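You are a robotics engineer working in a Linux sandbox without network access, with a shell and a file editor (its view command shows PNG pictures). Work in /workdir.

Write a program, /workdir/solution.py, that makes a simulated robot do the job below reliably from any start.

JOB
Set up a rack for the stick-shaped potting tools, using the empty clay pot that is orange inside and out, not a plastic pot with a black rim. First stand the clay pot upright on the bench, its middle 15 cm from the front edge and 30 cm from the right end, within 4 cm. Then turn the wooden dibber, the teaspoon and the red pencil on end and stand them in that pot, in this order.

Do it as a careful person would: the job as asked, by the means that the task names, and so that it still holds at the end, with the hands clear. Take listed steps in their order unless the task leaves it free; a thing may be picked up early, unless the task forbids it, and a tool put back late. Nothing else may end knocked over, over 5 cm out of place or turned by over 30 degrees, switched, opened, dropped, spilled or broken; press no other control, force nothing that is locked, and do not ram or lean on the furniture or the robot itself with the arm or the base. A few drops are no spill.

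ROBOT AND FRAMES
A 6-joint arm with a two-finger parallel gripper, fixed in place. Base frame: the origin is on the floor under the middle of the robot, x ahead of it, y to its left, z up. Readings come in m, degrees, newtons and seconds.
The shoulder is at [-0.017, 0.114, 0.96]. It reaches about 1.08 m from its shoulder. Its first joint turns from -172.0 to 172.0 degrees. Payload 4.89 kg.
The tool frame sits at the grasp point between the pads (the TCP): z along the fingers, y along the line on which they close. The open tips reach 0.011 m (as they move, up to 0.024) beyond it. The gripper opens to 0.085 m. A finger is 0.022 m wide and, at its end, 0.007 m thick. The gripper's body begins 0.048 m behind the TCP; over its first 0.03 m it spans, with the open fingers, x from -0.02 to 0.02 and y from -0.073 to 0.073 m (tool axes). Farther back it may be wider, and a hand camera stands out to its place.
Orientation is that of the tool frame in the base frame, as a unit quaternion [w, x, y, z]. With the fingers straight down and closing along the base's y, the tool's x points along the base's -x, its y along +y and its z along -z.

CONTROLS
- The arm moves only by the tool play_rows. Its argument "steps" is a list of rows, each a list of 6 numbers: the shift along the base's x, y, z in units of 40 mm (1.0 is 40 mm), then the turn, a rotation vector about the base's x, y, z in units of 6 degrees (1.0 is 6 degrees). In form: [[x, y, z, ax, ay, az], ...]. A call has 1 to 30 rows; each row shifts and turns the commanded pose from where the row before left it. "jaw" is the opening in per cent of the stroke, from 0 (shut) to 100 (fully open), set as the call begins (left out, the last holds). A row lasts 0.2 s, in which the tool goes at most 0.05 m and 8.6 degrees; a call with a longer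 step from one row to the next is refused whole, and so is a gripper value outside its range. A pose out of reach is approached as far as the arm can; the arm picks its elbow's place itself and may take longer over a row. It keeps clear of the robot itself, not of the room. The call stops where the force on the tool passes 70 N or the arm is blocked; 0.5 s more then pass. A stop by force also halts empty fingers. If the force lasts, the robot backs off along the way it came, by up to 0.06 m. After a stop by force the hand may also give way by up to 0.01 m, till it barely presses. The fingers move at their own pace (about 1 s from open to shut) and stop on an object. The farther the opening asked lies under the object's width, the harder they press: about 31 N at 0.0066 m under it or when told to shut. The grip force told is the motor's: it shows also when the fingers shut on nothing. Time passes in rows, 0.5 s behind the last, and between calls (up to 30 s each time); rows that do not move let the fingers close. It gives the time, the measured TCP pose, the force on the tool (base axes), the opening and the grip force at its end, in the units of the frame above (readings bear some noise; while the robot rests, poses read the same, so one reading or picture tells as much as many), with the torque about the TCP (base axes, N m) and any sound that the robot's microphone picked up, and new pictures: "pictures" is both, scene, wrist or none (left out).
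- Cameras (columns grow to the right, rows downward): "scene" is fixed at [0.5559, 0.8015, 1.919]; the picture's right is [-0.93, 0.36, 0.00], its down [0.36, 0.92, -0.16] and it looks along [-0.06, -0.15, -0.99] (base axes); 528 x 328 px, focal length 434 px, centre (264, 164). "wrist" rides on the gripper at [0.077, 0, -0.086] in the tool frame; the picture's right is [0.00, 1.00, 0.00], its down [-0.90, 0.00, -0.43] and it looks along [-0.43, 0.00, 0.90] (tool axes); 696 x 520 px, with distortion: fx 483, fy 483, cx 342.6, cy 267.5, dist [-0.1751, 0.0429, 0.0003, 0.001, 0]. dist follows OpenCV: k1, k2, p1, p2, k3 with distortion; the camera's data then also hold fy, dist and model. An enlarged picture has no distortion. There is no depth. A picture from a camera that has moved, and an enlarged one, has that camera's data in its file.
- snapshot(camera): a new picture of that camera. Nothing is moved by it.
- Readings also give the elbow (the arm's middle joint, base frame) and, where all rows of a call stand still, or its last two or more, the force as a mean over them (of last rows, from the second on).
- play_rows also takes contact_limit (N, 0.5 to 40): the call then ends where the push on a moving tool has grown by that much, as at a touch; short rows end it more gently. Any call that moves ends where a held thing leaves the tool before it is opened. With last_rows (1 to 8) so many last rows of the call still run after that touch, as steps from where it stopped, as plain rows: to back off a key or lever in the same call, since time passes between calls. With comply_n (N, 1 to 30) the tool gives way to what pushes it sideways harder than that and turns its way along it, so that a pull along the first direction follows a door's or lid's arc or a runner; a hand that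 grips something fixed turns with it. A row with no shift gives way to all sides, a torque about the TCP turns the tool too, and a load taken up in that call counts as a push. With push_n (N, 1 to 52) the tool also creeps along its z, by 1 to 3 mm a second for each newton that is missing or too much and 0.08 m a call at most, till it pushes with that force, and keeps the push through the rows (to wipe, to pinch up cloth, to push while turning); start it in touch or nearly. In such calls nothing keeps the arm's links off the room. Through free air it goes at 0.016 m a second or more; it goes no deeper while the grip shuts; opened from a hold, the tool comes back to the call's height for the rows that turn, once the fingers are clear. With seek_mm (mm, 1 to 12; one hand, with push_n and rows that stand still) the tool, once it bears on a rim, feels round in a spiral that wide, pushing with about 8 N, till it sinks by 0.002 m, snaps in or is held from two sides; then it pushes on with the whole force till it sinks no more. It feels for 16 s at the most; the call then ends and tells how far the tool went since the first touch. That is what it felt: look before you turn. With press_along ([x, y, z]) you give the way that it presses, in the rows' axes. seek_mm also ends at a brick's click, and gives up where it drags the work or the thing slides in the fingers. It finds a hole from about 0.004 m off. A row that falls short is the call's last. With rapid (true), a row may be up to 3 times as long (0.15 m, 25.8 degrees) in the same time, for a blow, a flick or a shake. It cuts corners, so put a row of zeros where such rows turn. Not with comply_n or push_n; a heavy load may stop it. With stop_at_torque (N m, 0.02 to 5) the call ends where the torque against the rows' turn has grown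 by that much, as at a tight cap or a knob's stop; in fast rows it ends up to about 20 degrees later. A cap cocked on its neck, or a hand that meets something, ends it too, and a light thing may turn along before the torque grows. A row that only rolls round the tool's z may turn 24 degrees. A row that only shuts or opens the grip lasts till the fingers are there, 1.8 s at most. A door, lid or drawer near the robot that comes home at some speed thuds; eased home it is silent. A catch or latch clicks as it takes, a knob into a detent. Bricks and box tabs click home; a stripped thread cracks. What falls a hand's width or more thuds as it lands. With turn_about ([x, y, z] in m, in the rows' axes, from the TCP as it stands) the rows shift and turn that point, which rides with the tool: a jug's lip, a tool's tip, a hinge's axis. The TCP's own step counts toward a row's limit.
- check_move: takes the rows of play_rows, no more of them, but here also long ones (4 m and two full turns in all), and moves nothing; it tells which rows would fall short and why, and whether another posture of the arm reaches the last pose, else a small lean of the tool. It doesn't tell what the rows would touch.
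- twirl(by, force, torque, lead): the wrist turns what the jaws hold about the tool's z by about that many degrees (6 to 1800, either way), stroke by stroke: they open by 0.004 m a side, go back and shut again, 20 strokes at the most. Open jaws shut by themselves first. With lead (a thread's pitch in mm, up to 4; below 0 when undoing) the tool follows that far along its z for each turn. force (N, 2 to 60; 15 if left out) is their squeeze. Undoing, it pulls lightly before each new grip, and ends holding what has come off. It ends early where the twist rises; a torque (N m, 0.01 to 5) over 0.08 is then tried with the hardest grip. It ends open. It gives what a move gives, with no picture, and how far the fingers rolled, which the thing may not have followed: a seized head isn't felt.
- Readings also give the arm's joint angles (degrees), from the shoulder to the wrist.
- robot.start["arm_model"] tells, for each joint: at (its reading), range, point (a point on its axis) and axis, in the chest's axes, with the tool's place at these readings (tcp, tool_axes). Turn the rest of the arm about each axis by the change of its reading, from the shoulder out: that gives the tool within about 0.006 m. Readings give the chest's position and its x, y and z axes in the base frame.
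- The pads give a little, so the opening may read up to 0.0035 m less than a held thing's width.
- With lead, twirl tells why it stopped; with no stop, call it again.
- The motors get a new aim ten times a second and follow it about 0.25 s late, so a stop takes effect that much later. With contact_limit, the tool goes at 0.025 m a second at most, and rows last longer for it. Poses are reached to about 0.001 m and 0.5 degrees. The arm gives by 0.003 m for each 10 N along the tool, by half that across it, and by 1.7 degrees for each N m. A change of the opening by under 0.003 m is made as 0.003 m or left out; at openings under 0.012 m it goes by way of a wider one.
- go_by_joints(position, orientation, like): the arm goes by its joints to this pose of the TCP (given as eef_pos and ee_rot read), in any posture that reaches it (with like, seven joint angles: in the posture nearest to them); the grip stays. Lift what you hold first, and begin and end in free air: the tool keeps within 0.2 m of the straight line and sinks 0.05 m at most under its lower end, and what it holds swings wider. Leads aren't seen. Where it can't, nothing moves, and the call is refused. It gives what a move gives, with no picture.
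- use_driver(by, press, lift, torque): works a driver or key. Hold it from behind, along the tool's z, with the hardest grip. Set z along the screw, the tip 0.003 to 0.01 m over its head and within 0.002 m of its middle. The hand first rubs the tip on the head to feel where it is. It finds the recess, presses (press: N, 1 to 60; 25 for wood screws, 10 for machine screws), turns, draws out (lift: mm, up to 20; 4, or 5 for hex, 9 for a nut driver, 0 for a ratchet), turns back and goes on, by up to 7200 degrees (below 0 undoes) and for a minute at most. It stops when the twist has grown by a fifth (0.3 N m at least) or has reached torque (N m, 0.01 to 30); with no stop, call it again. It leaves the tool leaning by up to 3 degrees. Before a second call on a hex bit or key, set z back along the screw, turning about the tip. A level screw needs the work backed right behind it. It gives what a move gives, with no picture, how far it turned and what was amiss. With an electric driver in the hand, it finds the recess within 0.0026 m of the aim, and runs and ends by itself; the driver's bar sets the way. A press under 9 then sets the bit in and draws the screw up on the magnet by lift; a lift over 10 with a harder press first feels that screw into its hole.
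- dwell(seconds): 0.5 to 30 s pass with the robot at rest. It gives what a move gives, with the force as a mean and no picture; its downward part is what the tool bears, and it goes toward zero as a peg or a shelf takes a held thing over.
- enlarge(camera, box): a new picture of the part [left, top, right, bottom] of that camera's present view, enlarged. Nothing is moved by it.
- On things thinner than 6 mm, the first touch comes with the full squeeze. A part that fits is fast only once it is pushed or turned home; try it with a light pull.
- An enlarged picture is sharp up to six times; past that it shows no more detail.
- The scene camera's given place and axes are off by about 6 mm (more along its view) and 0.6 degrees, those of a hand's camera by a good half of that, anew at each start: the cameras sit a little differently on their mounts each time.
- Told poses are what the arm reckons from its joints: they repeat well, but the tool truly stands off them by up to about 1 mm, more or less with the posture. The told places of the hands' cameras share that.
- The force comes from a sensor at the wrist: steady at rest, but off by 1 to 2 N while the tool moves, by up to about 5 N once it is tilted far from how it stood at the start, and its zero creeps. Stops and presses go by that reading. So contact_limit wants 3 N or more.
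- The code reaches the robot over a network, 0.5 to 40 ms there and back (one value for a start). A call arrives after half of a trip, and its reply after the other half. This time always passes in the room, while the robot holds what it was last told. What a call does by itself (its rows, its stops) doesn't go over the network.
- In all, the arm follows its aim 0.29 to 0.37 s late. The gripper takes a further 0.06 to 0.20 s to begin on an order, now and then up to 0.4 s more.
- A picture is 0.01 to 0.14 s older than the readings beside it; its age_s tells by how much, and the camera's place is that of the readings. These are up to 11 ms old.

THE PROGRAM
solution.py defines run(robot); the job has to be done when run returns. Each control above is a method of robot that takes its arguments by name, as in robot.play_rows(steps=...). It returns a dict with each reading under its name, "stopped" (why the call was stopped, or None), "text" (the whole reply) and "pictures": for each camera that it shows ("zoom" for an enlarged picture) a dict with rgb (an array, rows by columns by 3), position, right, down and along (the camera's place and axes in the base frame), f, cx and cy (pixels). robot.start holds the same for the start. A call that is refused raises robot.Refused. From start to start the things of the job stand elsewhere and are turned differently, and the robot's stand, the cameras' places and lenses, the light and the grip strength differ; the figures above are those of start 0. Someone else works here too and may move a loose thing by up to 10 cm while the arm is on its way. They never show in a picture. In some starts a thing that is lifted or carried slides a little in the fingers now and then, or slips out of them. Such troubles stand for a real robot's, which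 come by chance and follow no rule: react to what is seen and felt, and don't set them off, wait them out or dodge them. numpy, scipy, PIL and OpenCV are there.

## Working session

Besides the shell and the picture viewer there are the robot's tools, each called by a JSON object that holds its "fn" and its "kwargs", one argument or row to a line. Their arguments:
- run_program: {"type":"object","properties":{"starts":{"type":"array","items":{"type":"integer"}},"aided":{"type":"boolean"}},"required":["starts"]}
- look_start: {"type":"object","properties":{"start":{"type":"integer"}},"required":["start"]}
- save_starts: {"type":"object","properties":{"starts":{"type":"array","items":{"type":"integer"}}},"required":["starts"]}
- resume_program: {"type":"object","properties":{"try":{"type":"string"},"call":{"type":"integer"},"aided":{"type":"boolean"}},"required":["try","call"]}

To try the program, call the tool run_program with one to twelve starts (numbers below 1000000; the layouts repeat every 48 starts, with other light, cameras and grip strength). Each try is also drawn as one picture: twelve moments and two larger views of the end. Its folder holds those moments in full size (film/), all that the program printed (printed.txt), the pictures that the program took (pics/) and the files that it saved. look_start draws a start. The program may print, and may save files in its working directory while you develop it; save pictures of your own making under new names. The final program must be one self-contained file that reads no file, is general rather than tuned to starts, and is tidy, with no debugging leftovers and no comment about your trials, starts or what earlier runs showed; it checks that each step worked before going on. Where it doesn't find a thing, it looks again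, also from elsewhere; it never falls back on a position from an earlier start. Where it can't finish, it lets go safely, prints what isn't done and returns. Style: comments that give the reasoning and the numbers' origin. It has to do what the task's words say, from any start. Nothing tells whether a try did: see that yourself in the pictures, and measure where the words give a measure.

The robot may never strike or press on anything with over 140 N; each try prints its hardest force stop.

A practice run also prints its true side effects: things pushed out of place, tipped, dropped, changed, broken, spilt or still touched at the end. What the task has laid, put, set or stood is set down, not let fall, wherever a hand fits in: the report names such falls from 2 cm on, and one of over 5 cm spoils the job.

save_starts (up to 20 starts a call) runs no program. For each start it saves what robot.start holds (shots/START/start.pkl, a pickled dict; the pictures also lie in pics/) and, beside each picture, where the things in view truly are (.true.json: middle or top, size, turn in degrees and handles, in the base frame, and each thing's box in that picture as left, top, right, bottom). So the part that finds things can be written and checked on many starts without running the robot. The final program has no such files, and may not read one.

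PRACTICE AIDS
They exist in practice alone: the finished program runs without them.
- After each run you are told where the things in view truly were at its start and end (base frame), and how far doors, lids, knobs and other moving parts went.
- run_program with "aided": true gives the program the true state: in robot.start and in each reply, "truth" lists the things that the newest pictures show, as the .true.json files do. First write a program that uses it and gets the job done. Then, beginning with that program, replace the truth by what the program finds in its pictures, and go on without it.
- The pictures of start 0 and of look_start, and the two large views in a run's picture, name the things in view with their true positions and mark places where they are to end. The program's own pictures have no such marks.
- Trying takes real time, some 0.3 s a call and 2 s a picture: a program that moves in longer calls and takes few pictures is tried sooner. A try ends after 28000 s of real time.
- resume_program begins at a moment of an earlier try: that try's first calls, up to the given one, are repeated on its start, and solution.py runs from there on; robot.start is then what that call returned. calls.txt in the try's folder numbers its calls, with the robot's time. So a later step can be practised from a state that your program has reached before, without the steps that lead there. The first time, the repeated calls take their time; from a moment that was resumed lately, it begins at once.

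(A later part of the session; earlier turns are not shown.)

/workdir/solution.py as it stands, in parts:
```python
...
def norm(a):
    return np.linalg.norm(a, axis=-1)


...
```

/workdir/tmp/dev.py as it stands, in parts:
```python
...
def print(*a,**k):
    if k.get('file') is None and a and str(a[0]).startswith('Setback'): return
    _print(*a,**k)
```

{"fn": "run_program", "kwargs": {
  "starts": [86,87,88,89,90,91,92,93,94,95,96,97]
}}

```text
start 86: the program ran to its end; ended at 217 s after 96 calls; force stops 0; side effects: none; picture: runs/032_start86/film.png
truly, at the start (base frame, m): clay pot middle [0.754, 0.704, 0.85], turned 76.0 degrees; potting bench top [0.325, 0.962, 0.8], turned -45.0 degrees; wooden dibber middle [0.59, 0.771, 0.81], turned 4.0 degrees; teaspoon middle [0.836, 0.368, 0.807], turned 64.0 degrees; pencil middle [0.359, 0.907, 0.804], turned 27.0 degrees
truly, at the end (base frame, m): clay pot middle [0.763, 0.552, 0.85], turned 79.0 degrees; potting bench top [0.325, 0.962, 0.8], turned -45.0 degrees; wooden dibber middle [0.761, 0.585, 0.876], turned -92.0 degrees; teaspoon middle [0.801, 0.55, 0.874], turned 179.0 degrees; pencil middle [0.774, 0.529, 0.875], turned 122.0 degrees; spray head middle [0.864, 0.816, 0.896], turned -45.0 degrees; pot saucer middle [0.944, 0.647, 0.812], turned -45.0 degrees; mister nozzle middle [0.832, 0.849, 0.974], turned to 90.0 degrees (shut 0.0, open 90.0); mister trigger middle [0.837, 0.843, 0.933], turned to -0.0 degrees (shut 0.0, open 20.0); heated propagator plug middle [1.075, 0.516, 0.848], turned -45.0 degrees; plant mister middle [0.868, 0.812, 0.868], turned -45.0 degrees; cloth drawer middle [0.743, 0.63, 0.689], slid to 0.0 (shut 0.0, open 0.3); heated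 propagator cord middle [1.082, 0.581, 0.812]
truly, parts that move: mister nozzle turns from 0 (shut) to 90 (open) degrees: 90 at the start, 90 to 90 on the way, 90 at the end; mister trigger turns from 0 (shut) to 20 (open) degrees: -0 at the start, -0 to -0 on the way, -0 at the end; cloth drawer slides from 0 (shut) to 300 (open) mm: 0 at the start, 0 to 0 on the way, 0 at the end; thermostat dial turns from -90 (shut) to 90 (open) degrees: -90 at the start, -90 to -90 on the way, -90 at the end; label drawer slides from 0 (shut) to 300 (open) mm: 0 at the start, 0 to 0 on the way, 0 at the end; propagator switch turns from -12 (shut) to 12 (open) degrees: -12 at the start, -12 to -12 on the way, -12 at the end
Setback at 39 s: the fingers came down on the clay pot's rim.
The clay pot is in its place, with the dibber, the teaspoon and the pencil in it.

start 87: the program ran to its end; ended at 213 s after 90 calls; force stops 0; side effects: none; picture: runs/032_start87/film.png
truly, at the start (base frame, m): clay pot middle [0.611, 0.638, 0.85], turned 102.0 degrees; potting bench top [0.29, 0.856, 0.8], turned -45.0 degrees; wooden dibber middle [0.426, 0.782, 0.81], turned -129.0 degrees; teaspoon middle [0.895, 0.288, 0.807], turned 17.0 degrees; pencil middle [0.446, 0.701, 0.804], turned -137.0 degrees
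truly, at the end (base frame, m): clay pot middle [0.725, 0.435, 0.85], turned 109.0 degrees; potting bench top [0.29, 0.856, 0.8], turned -45.0 degrees; wooden dibber middle [0.75, 0.444, 0.873], turned -154.0 degrees; teaspoon middle [0.715, 0.471, 0.873], turned -72.0 degrees; pencil middle [0.699, 0.44, 0.875], turned -29.0 degrees; spray head middle [0.829, 0.71, 0.896], turned -45.0 degrees; pot saucer middle [0.909, 0.541, 0.812], turned -45.0 degrees; plant mister middle [0.833, 0.706, 0.868], turned -45.0 degrees; heated propagator plug middle [1.039, 0.41, 0.848], turned -45.0 degrees; plant label middle [0.632, 0.775, 0.804], turned -35.0 degrees
truly, parts that move: propagator switch turns from -12 (shut) to 12 (open) degrees: -12 at the start, -12 to -12 on the way, -12 at the end; thermostat dial turns from -90 (shut) to 90 (open) degrees: -90 at the start, -90 to -90 on the way, -90 at the end
Setback at 67 s: the wooden dibber is not where it was.
The clay pot is in its place, with the dibber, the teaspoon and the pencil in it.

start 88: the program ran to its end; ended at 327 s after 161 calls; force stops 0; side effects: none; picture: runs/032_start88/film.png
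truly, at the start (base frame, m): clay pot middle [0.547, 0.766, 0.85], turned -167.0 degrees; potting bench top [0.325, 0.962, 0.8], turned -45.0 degrees; wooden dibber middle [0.439, 0.924, 0.81], turned 174.0 degrees; teaspoon middle [0.938, 0.413, 0.807], turned 144.0 degrees; pencil middle [0.637, 0.595, 0.804], turned 59.0 degrees
truly, at the end (base frame, m): clay pot middle [0.762, 0.556, 0.85], turned -165.0 degrees; potting bench top [0.325, 0.962, 0.8], turned -45.0 degrees; wooden dibber middle [0.788, 0.54, 0.875], turned 135.0 degrees; teaspoon middle [0.764, 0.591, 0.869], turned -65.0 degrees; pencil middle [0.722, 0.572, 0.89], turned -36.0 degrees; spray head middle [0.864, 0.816, 0.896], turned -45.0 degrees; pot saucer middle [0.944, 0.647, 0.812], turned -45.0 degrees; mister nozzle middle [0.832, 0.849, 0.974], turned to 90.0 degrees (shut 0.0, open 90.0); mister trigger middle [0.837, 0.843, 0.933], turned to -0.0 degrees (shut 0.0, open 20.0); plant mister middle [0.868, 0.812, 0.868], turned -45.0 degrees; cloth drawer middle [0.743, 0.63, 0.689], slid to 0.0 (shut 0.0, open 0.3); heated propagator cord middle [1.082, 0.581, 0.812]
truly, parts that move: mister nozzle turns from 0 (shut) to 90 (open) degrees: 90 at the start, 90 to 90 on the way, 90 at the end; mister trigger turns from 0 (shut) to 20 (open) degrees: -0 at the start, -0 to -0 on the way, -0 at the end; cloth drawer slides from 0 (shut) to 300 (open) mm: 0 at the start, 0 to 0 on the way, 0 at the end; label drawer slides from 0 (shut) to 300 (open) mm: 0 at the start, 0 to 0 on the way, 0 at the end; thermostat dial turns from -90 (shut) to 90 (open) degrees: -90 at the start, -90 to -90 on the way, -90 at the end; propagator lid turns from 0 (shut) to 98 (open) degrees: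 -0 at the start, -0 to -0 on the way, -0 at the end; propagator switch turns from -12 (shut) to 12 (open) degrees: -12 at the start, -12 to -12 on the way, -12 at the end
Setback at 42 s: stopped in row 7: the held thing left the tool; the commanded pose is now the measured one.
The clay pot is in its place, with the dibber, the teaspoon and the pencil in it.

start 89: the program ran to its end; ended at 192 s after 83 calls; force stops 0; side effects: none; picture: runs/032_start89/film.png
truly, at the start (base frame, m): clay pot middle [0.63, 0.639, 0.85], turned -126.0 degrees; potting bench top [0.29, 0.926, 0.8], turned -45.0 degrees; wooden dibber middle [0.239, 0.898, 0.81], turned 85.0 degrees; teaspoon middle [0.793, 0.344, 0.807], turned -16.0 degrees; pencil middle [0.464, 0.653, 0.804], turned 70.0 degrees
truly, at the end (base frame, m): clay pot middle [0.73, 0.514, 0.85], turned -128.0 degrees; potting bench top [0.29, 0.926, 0.8], turned -45.0 degrees; wooden dibber middle [0.759, 0.502, 0.875], turned 163.0 degrees; teaspoon middle [0.736, 0.552, 0.873], turned -103.0 degrees; pencil middle [0.714, 0.534, 0.875], turned -55.0 degrees; spray head middle [0.829, 0.781, 0.896], turned -45.0 degrees; pot saucer middle [0.909, 0.612, 0.812], turned -45.0 degrees; mister nozzle middle [0.796, 0.813, 0.974], turned to 90.0 degrees (shut 0.0, open 90.0); heated propagator plug middle [1.039, 0.481, 0.848], turned -45.0 degrees; mister trigger middle [0.802, 0.808, 0.933], turned to -0.0 degrees (shut 0.0, open 20.0); plant mister middle [0.833, 0.776, 0.868], turned -45.0 degrees; heated propagator cord middle [1.047, 0.546, 0.812]; cloth drawer middle [0.708, 0.595, 0.689], slid to 0.0 (shut 0.0, open 0.3); thermostat dial middle [1.066, 0.663, 0.842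], turned to -90.0 degrees (shut -90.0, open 90.0)
truly, parts that move: mister nozzle turns from 0 (shut) to 90 (open) degrees: 90 at the start, 90 to 90 on the way, 90 at the end; mister trigger turns from 0 (shut) to 20 (open) degrees: -0 at the start, -0 to -0 on the way, -0 at the end; cloth drawer slides from 0 (shut) to 300 (open) mm: 0 at the start, 0 to 0 on the way, 0 at the end; propagator switch turns from -12 (shut) to 12 (open) degrees: -12 at the start, -12 to -12 on the way, -12 at the end; thermostat dial turns from -90 (shut) to 90 (open) degrees: -90 at the start, -90 to -90 on the way, -90 at the end; label drawer slides from 0 (shut) to 300 (open) mm: 0 at the start, 0 to 0 on the way, 0 at the end
The clay pot is in its place, with the dibber, the teaspoon and the pencil in it.

start 90: the program ran to its end; ended at 209 s after 97 calls; force stops 0; side effects: none; picture: runs/032_start90/film.png
truly, at the start (base frame, m): clay pot middle [0.65, 0.575, 0.85], turned -118.0 degrees; potting bench top [0.255, 0.891, 0.8], turned -45.0 degrees; wooden dibber middle [0.156, 0.874, 0.81], turned 18.0 degrees; teaspoon middle [0.783, 0.389, 0.807], turned 17.0 degrees; pencil middle [0.38, 0.621, 0.804], turned 138.0 degrees
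truly, at the end (base frame, m): clay pot middle [0.696, 0.473, 0.85], turned -117.0 degrees; potting bench top [0.255, 0.891, 0.8], turned -45.0 degrees; wooden dibber middle [0.68, 0.498, 0.875], turned -68.0 degrees; teaspoon middle [0.72, 0.502, 0.874], turned -135.0 degrees; pencil middle [0.721, 0.465, 0.875], turned 173.0 degrees; spray head middle [0.793, 0.745, 0.896], turned -45.0 degrees; pot saucer middle [0.873, 0.576, 0.812], turned -45.0 degrees; plant mister middle [0.798, 0.741, 0.868], turned -45.0 degrees; cloth drawer middle [0.673, 0.559, 0.689], slid to 0.0 (shut 0.0, open 0.3); heated propagator cord middle [1.011, 0.51, 0.812]
truly, parts that move: propagator switch turns from -12 (shut) to 12 (open) degrees: -12 at the start, -12 to -12 on the way, -12 at the end; cloth drawer slides from 0 (shut) to 300 (open) mm: 0 at the start, 0 to 0 on the way, 0 at the end
The clay pot is in its place, with the dibber, the teaspoon and the pencil in it.

start 91: the program ran to its end; ended at 271 s after 119 calls; force stops 0; side effects: none; picture: runs/032_start91/film.png
truly, at the start (base frame, m): clay pot middle [0.478, 0.853, 0.85], turned 97.0 degrees; potting bench top [0.29, 0.926, 0.8], turned -45.0 degrees; wooden dibber middle [0.203, 1.004, 0.81], turned 180.0 degrees; teaspoon middle [0.88, 0.414, 0.807], turned -79.0 degrees; pencil middle [0.306, 0.909, 0.804], turned -87.0 degrees
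truly, at the end (base frame, m): clay pot middle [0.722, 0.514, 0.85], turned 104.0 degrees; potting bench top [0.29, 0.926, 0.8], turned -45.0 degrees; wooden dibber middle [0.744, 0.494, 0.874], turned 133.0 degrees; teaspoon middle [0.745, 0.54, 0.872], turned -109.0 degrees; pencil middle [0.713, 0.539, 0.876], turned 94.0 degrees; spray head middle [0.829, 0.781, 0.896], turned -45.0 degrees; pot saucer middle [0.909, 0.612, 0.812], turned -45.0 degrees; mister nozzle middle [0.796, 0.813, 0.974], turned to 90.0 degrees (shut 0.0, open 90.0); mister trigger middle [0.802, 0.808, 0.933], turned to -0.0 degrees (shut 0.0, open 20.0); heated propagator plug middle [1.039, 0.481, 0.848], turned -45.0 degrees; plant mister middle [0.833, 0.776, 0.868], turned -45.0 degrees; heated propagator cord middle [1.047, 0.546, 0.812]
truly, parts that move: mister nozzle turns from 0 (shut) to 90 (open) degrees: 90 at the start, 90 to 90 on the way, 90 at the end; mister trigger turns from 0 (shut) to 20 (open) degrees: -0 at the start, -0 to -0 on the way, -0 at the end; propagator switch turns from -12 (shut) to 12 (open) degrees: -12 at the start, -12 to -12 on the way, -12 at the end; thermostat dial turns from -90 (shut) to 90 (open) degrees: -90 at the start, -90 to -90 on the way, -90 at the end; cloth drawer slides from 0 (shut) to 300 (open) mm: 0 at the start, 0 to 0 on the way, 0 at the end
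Setback at 96 s: the wooden dibber is not where it was.
The clay pot is in its place, with the dibber, the teaspoon and the pencil in it.

start 92: the program ran to its end; ended at 233 s after 99 calls; force stops 0; side effects: none; picture: runs/032_start92/film.png
truly, at the start (base frame, m): clay pot middle [0.687, 0.716, 0.85], turned -108.0 degrees; potting bench top [0.361, 0.926, 0.8], turned -45.0 degrees; wooden dibber middle [0.363, 0.906, 0.81], turned -156.0 degrees; teaspoon middle [0.956, 0.324, 0.807], turned -92.0 degrees; pencil middle [0.487, 0.797, 0.804], turned 120.0 degrees
truly, at the end (base frame, m): clay pot middle [0.802, 0.505, 0.85], turned -109.0 degrees; potting bench top [0.361, 0.926, 0.8], turned -45.0 degrees; wooden dibber middle [0.8, 0.538, 0.875], turned 93.0 degrees; teaspoon middle [0.841, 0.505, 0.874], turned -174.0 degrees; pencil middle [0.831, 0.475, 0.889], turned 136.0 degrees; spray head middle [0.899, 0.781, 0.896], turned -45.0 degrees; pot saucer middle [0.979, 0.612, 0.812], turned -45.0 degrees; heated propagator plug middle [1.11, 0.481, 0.848], turned -45.0 degrees; plant mister middle [0.904, 0.776, 0.868], turned -45.0 degrees; heated propagator cord middle [1.117, 0.546, 0.812]
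truly, parts that move: cloth drawer slides from 0 (shut) to 300 (open) mm: 0 at the start, 0 to 0 on the way, 0 at the end; propagator switch turns from -12 (shut) to 12 (open) degrees: -12 at the start, -12 to -12 on the way, -12 at the end; thermostat dial turns from -90 (shut) to 90 (open) degrees: -90 at the start, -90 to -90 on the way, -90 at the end; label drawer slides from 0 (shut) to 300 (open) mm: 0 at the start, 0 to 0 on the way, 0 at the end
The clay pot is in its place, with the dibber, the teaspoon and the pencil in it.

start 93: the program ran to its end; ended at 287 s after 135 calls; force stops 0; side effects: none; picture: runs/032_start93/film.png
truly, at the start (base frame, m): clay pot middle [0.708, 0.648, 0.85], turned -129.0 degrees; potting bench top [0.325, 0.962, 0.8], turned -45.0 degrees; wooden dibber middle [0.564, 0.717, 0.81], turned -134.0 degrees; teaspoon middle [0.885, 0.415, 0.807], turned -127.0 degrees; pencil middle [0.486, 0.865, 0.804], turned 164.0 degrees
truly, at the end (base frame, m): clay pot middle [0.767, 0.547, 0.85], turned -129.0 degrees; potting bench top [0.325, 0.962, 0.8], turned -45.0 degrees; wooden dibber middle [0.792, 0.562, 0.874], turned -150.0 degrees; teaspoon middle [0.792, 0.516, 0.874], turned 132.0 degrees; pencil middle [0.774, 0.523, 0.875], turned 116.0 degrees; spray head middle [0.864, 0.816, 0.896], turned -45.0 degrees; mister nozzle middle [0.832, 0.849, 0.974], turned to 90.0 degrees (shut 0.0, open 90.0); mister trigger middle [0.837, 0.843, 0.933], turned to -0.0 degrees (shut 0.0, open 20.0); pot saucer middle [0.944, 0.647, 0.812], turned -45.0 degrees; plant mister middle [0.868, 0.812, 0.868], turned -45.0 degrees; cloth drawer middle [0.743, 0.63, 0.689], slid to 0.0 (shut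 0.0, open 0.3); heated propagator plug middle [1.075, 0.516, 0.848], turned -45.0 degrees; plant label middle [0.668, 0.881, 0.804], turned -35.0 degrees; duster middle [0.696, 0.679, 0.666], its own corners [[0.553, 0.672, 0.666], [0.698, 0.539, 0.667], [0.833, 0.684, 0.667], [0.688, 0.818, 0.667]], 100% lying open; heated propagator cord middle [1.082, 0.581, 0.812]
truly, parts that move: mister nozzle turns from 0 (shut) to 90 (open) degrees: 90 at the start, 90 to 90 on the way, 90 at the end; mister trigger turns from 0 (shut) to 20 (open) degrees: -0 at the start, -0 to -0 on the way, -0 at the end; cloth drawer slides from 0 (shut) to 300 (open) mm: 0 at the start, 0 to 0 on the way, 0 at the end; label drawer slides from 0 (shut) to 300 (open) mm: 0 at the start, 0 to 0 on the way, 0 at the end
Setback at 218 s: stopped in row 6: the held thing left the tool; the commanded pose is now the measured one.
Setback at 240 s: stopped in row 6: the held thing left the tool; the commanded pose is now the measured one.
The clay pot is in its place, with the dibber, the teaspoon and the pencil in it.

start 94: the program ran to its end; ended at 228 s after 98 calls; force stops 0; side effects: none; picture: runs/032_start94/film.png
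truly, at the start (base frame, m): clay pot middle [0.668, 0.721, 0.85], turned 149.0 degrees; potting bench top [0.325, 0.962, 0.8], turned -45.0 degrees; wooden dibber middle [0.238, 1.011, 0.81], turned 42.0 degrees; teaspoon middle [0.938, 0.383, 0.807], turned 125.0 degrees; pencil middle [0.461, 0.829, 0.804], turned 34.0 degrees
truly, at the end (base frame, m): clay pot middle [0.767, 0.559, 0.85], turned 143.0 degrees; potting bench top [0.325, 0.962, 0.8], turned -45.0 degrees; wooden dibber middle [0.765, 0.591, 0.875], turned -74.0 degrees; teaspoon middle [0.794, 0.56, 0.867], turned -141.0 degrees; pencil middle [0.802, 0.534, 0.889], turned 135.0 degrees; spray head middle [0.864, 0.816, 0.896], turned -45.0 degrees; pot saucer middle [0.944, 0.647, 0.812], turned -45.0 degrees; plant mister middle [0.868, 0.812, 0.868], turned -45.0 degrees; heated propagator plug middle [1.075, 0.516, 0.848], turned -45.0 degrees; heated propagator cord middle [1.082, 0.581, 0.812]
truly, parts that move: propagator switch turns from -12 (shut) to 12 (open) degrees: -12 at the start, -12 to -12 on the way, -12 at the end; thermostat dial turns from -90 (shut) to 90 (open) degrees: -90 at the start, -90 to -90 on the way, -90 at the end; propagator lid turns from 0 (shut) to 98 (open) degrees: -0 at the start, -0 to -0 on the way, -0 at the end
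The clay pot is in its place, with the dibber, the teaspoon and the pencil in it.

start 95: the program ran to its end; ended at 197 s after 83 calls; force stops 0; side effects: none; picture: runs/032_start95/film.png
truly, at the start (base frame, m): clay pot middle [0.791, 0.598, 0.85], turned 39.0 degrees; potting bench top [0.361, 0.926, 0.8], turned -45.0 degrees; wooden dibber middle [0.379, 0.96, 0.81], turned 89.0 degrees; teaspoon middle [0.902, 0.452, 0.807], turned 68.0 degrees; pencil middle [0.325, 0.826, 0.804], turned 146.0 degrees
truly, at the end (base frame, m): clay pot middle [0.795, 0.52, 0.85], turned 40.0 degrees; potting bench top [0.361, 0.926, 0.8], turned -45.0 degrees; wooden dibber middle [0.822, 0.503, 0.875], turned 142.0 degrees; teaspoon middle [0.811, 0.556, 0.874], turned -121.0 degrees; pencil middle [0.775, 0.559, 0.89], turned -67.0 degrees; spray head middle [0.899, 0.781, 0.896], turned -45.0 degrees; mister nozzle middle [0.867, 0.813, 0.974], turned to 90.0 degrees (shut 0.0, open 90.0); pot saucer middle [0.979, 0.612, 0.812], turned -45.0 degrees; plant mister middle [0.904, 0.776, 0.868], turned -45.0 degrees; heated propagator plug middle [1.11, 0.481, 0.848], turned -45.0 degrees; plant label middle [0.703, 0.845, 0.804], turned -35.0 degrees; propagator switch middle [0.978, 0.824, 0.834], turned to -12.0 degrees (shut -12.0, open 12.0)
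truly, parts that move: mister nozzle turns from 0 (shut) to 90 (open) degrees: 90 at the start, 90 to 90 on the way, 90 at the end; cloth drawer slides from 0 (shut) to 300 (open) mm: 0 at the start, 0 to 0 on the way, 0 at the end; propagator switch turns from -12 (shut) to 12 (open) degrees: -12 at the start, -12 to -12 on the way, -12 at the end; thermostat dial turns from -90 (shut) to 90 (open) degrees: -90 at the start, -90 to -90 on the way, -90 at the end; label drawer slides from 0 (shut) to 300 (open) mm: 0 at the start, 0 to 0 on the way, 0 at the end
The clay pot is in its place, with the dibber, the teaspoon and the pencil in it.

start 96: the program ran to its end; ended at 215 s after 96 calls; force stops 0; side effects: none; picture: runs/032_start96/film.png
truly, at the start (base frame, m): clay pot middle [0.657, 0.688, 0.85], turned 152.0 degrees; potting bench top [0.325, 0.962, 0.8], turned -45.0 degrees; wooden dibber middle [0.321, 0.902, 0.81], turned -158.0 degrees; teaspoon middle [0.853, 0.375, 0.807], turned 122.0 degrees; pencil middle [0.498, 0.937, 0.804], turned -54.0 degrees
truly, at the end (base frame, m): clay pot middle [0.758, 0.553, 0.85], turned 154.0 degrees; potting bench top [0.325, 0.962, 0.8], turned -45.0 degrees; wooden dibber middle [0.75, 0.584, 0.876], turned 109.0 degrees; teaspoon middle [0.797, 0.555, 0.874], turned 176.0 degrees; pencil middle [0.784, 0.53, 0.882], turned 134.0 degrees; spray head middle [0.864, 0.816, 0.896], turned -45.0 degrees; pot saucer middle [0.944, 0.647, 0.812], turned -45.0 degrees; plant mister middle [0.868, 0.812, 0.868], turned -45.0 degrees; heated propagator plug middle [1.075, 0.517, 0.848], turned -45.0 degrees; cloth drawer middle [0.743, 0.63, 0.689], slid to 0.0 (shut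 0.0, open 0.3); heated propagator cord middle [1.082, 0.581, 0.812]; duster middle [0.696, 0.68, 0.666], its own corners [[0.552, 0.673, 0.666], [0.697, 0.539, 0.667], [0.832, 0.685, 0.667], [0.688, 0.818, 0.667]], 100% lying open
truly, parts that move: cloth drawer slides from 0 (shut) to 300 (open) mm: 0 at the start, 0 to 0 on the way, 0 at the end; propagator switch turns from -12 (shut) to 12 (open) degrees: -12 at the start, -12 to -12 on the way, -12 at the end; thermostat dial turns from -90 (shut) to 90 (open) degrees: -90 at the start, -90 to -90 on the way, -90 at the end; label drawer slides from 0 (shut) to 300 (open) mm: 0 at the start, 0 to 0 on the way, 0 at the end
The clay pot is in its place, with the dibber, the teaspoon and the pencil in it.

start 97: the program ran to its end; ended at 292 s after 131 calls; force stops 0; side effects: none; picture: runs/032_start97/film.png
truly, at the start (base frame, m): clay pot middle [0.731, 0.555, 0.85], turned 117.0 degrees; potting bench top [0.325, 0.891, 0.8], turned -45.0 degrees; wooden dibber middle [0.346, 0.977, 0.81], turned -62.0 degrees; teaspoon middle [0.913, 0.273, 0.807], turned -116.0 degrees; pencil middle [0.577, 0.68, 0.804], turned 110.0 degrees
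truly, at the end (base frame, m): clay pot middle [0.762, 0.48, 0.85], turned 122.0 degrees; potting bench top [0.325, 0.891, 0.8], turned -45.0 degrees; wooden dibber middle [0.779, 0.453, 0.874], turned -54.0 degrees; teaspoon middle [0.794, 0.501, 0.874], turned -150.0 degrees; pencil middle [0.757, 0.523, 0.89], turned -94.0 degrees; spray head middle [0.864, 0.746, 0.896], turned -45.0 degrees; pot saucer middle [0.944, 0.577, 0.812], turned -45.0 degrees; mister nozzle middle [0.831, 0.778, 0.974], turned to 90.0 degrees (shut 0.0, open 90.0); mister trigger middle [0.837, 0.773, 0.933], turned to -0.0 degrees (shut 0.0, open 20.0); heated propagator plug middle [1.075, 0.446, 0.848], turned -45.0 degrees; plant mister middle [0.868, 0.741, 0.868], turned -45.0 degrees; cloth drawer middle [0.743, 0.56, 0.689], slid to 0.0 (shut 0.0, open 0.3); heated propagator cord middle [1.082, 0.511, 0.812]
truly, parts that move: mister nozzle turns from 0 (shut) to 90 (open) degrees: 90 at the start, 90 to 90 on the way, 90 at the end; mister trigger turns from 0 (shut) to 20 (open) degrees: -0 at the start, -0 to -0 on the way, -0 at the end; cloth drawer slides from 0 (shut) to 300 (open) mm: 0 at the start, 0 to 0 on the way, 0 at the end; thermostat dial turns from -90 (shut) to 90 (open) degrees: -90 at the start, -90 to -90 on the way, -90 at the end; label drawer slides from 0 (shut) to 300 (open) mm: 0 at the start, 0 to 0 on the way, 0 at the end
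Setback at 71 s: stopped in row 6: the held thing left the tool; the commanded pose is now the measured one.
Setback at 174 s: stopped in row 23: the held thing left the tool; the commanded pose is now the measured one.
The clay pot is in its place, with the dibber, the teaspoon and the pencil in it.
```

```bash
cd /workdir && python3 - <<'E'
import numpy as np
d={86:((.325,.962),(.763,.552),[(.761,.585,.876),(.801,.55,.874),(.774,.529,.875)]),
87:((.29,.856),(.725,.435),[(.75,.444,.873),(.715,.471,.873),(.699,.44,.875)]),
88:((.325,.962),(.762,.556),[(.788,.54,.875),(.764,.591,.869),(.722,.572,.89)]),
89:((.29,.926),(.73,.514),[(.759,.502,.875),(.736,.552,.873),(.714,.534,.875)]),
90:((.255,.891),(.696,.473),[(.68,.498,.875),(.72,.502,.874),(.721,.465,.875)]),
91:((.29,.926),(.722,.514),[(.744,.494,.874),(.745,.54,.872),(.713,.539,.876)]),
92:((.361,.926),(.802,.505),[(.8,.538,.875),(.841,.505,.874),(.831,.475,.889)]),
93:((.325,.962),(.767,.547),[(.792,.562,.874),(.792,.516,.874),(.774,.523,.875)]),
94:((.325,.962),(.767,.559),[(.765,.591,.875),(.794,.56,.867),(.802,.534,.889)]),
95:((.361,.926),(.795,.52),[(.822,.503,.875),(.811,.556,.874),(.775,.559,.89)]),
96:((.325,.962),(.758,.553),[(.75,.584,.876),(.797,.555,.874),(.784,.53,.882)]),
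97:((.325,.891),(.762,.48),[(.779,.453,.874),(.794,.501,.874),(.757,.523,.89)])}
for k,(t,p,s) in d.items():
    g=np.array(t)+(0.438,-0.410)
    print(k, 'pot off mm %.0f'%(1000*np.linalg.norm(g-p)), [ '%.0f/%.0f'%(1000*np.hypot(a[0]-p[0],a[1]-p[1]),1000*(a[2]-.8)) for a in s])
E
for s in 86 88 93 97; do echo == $s; cat runs/032_start$s/printed.txt; done; cmp solution.py runs/032_start97/solution.py && echo same
```

```text
86 pot off mm 0 ['33/76', '38/74', '25/75']
87 pot off mm 11 ['27/73', '37/73', '26/75']
88 pot off mm 4 ['31/75', '35/69', '43/90']
89 pot off mm 3 ['31/75', '38/73', '26/75']
90 pot off mm 9 ['30/75', '38/74', '26/75']
91 pot off mm 6 ['30/74', '35/72', '27/76']
92 pot off mm 11 ['33/75', '39/74', '42/89']
93 pot off mm 6 ['29/74', '40/74', '25/75']
94 pot off mm 8 ['32/75', '27/67', '43/89']
95 pot off mm 6 ['32/75', '39/74', '44/90']
96 pot off mm 5 ['32/76', '39/74', '35/82']
97 pot off mm 1 ['32/74', '38/74', '43/90']
== 86
Setback at 39 s: the fingers came down on the clay pot's rim.
The clay pot is in its place, with the dibber, the teaspoon and the pencil in it.
== 88
Setback at 42 s: stopped in row 7: the held thing left the tool; the commanded pose is now the measured one.
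The clay pot is in its place, with the dibber, the teaspoon and the pencil in it.
== 93
Setback at 218 s: stopped in row 6: the held thing left the tool; the commanded pose is now the measured one.
Setback at 240 s: stopped in row 6: the held thing left the tool; the commanded pose is now the measured one.
The clay pot is in its place, with the dibber, the teaspoon and the pencil in it.
== 97
Setback at 71 s: stopped in row 6: the held thing left the tool; the commanded pose is now the measured one.
Setback at 174 s: stopped in row 23: the held thing left the tool; the commanded pose is now the measured one.
The clay pot is in its place, with the dibber, the teaspoon and the pencil in it.
same
```

View /workdir/runs/032_start88/film.png

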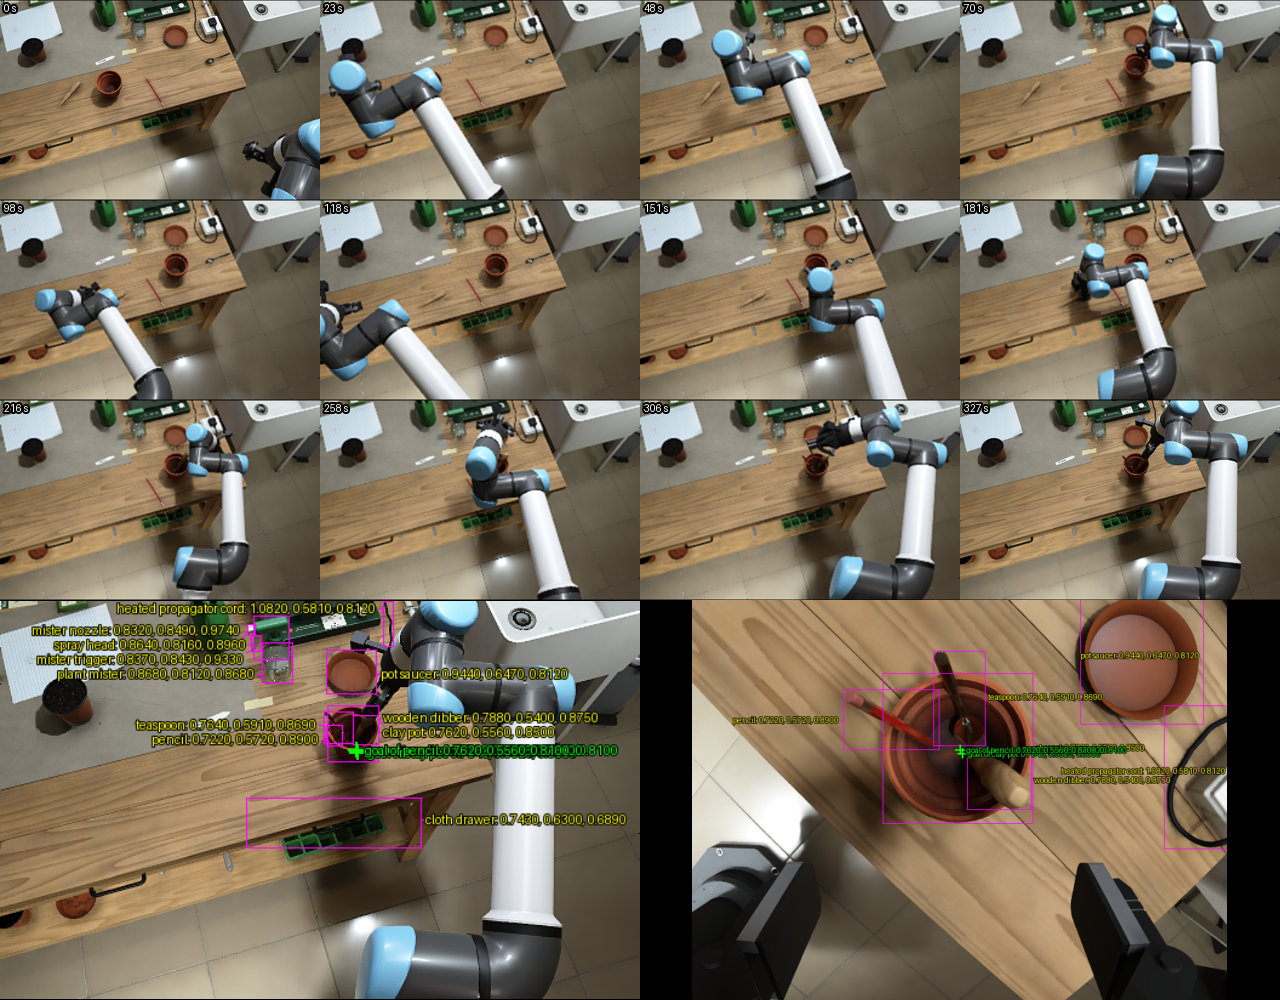

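View /workdir/runs/032_start97/film.png

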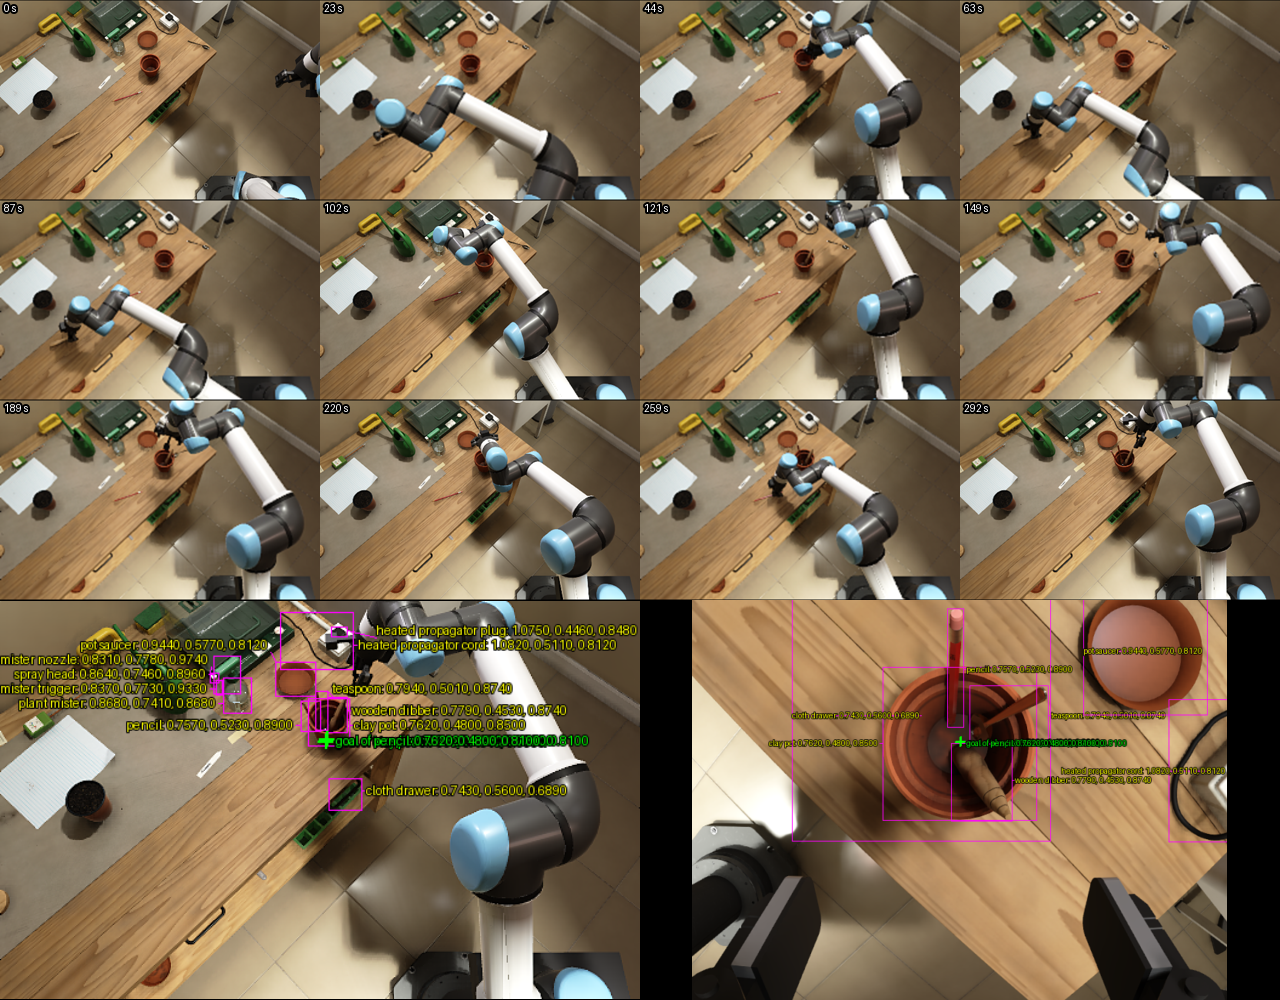

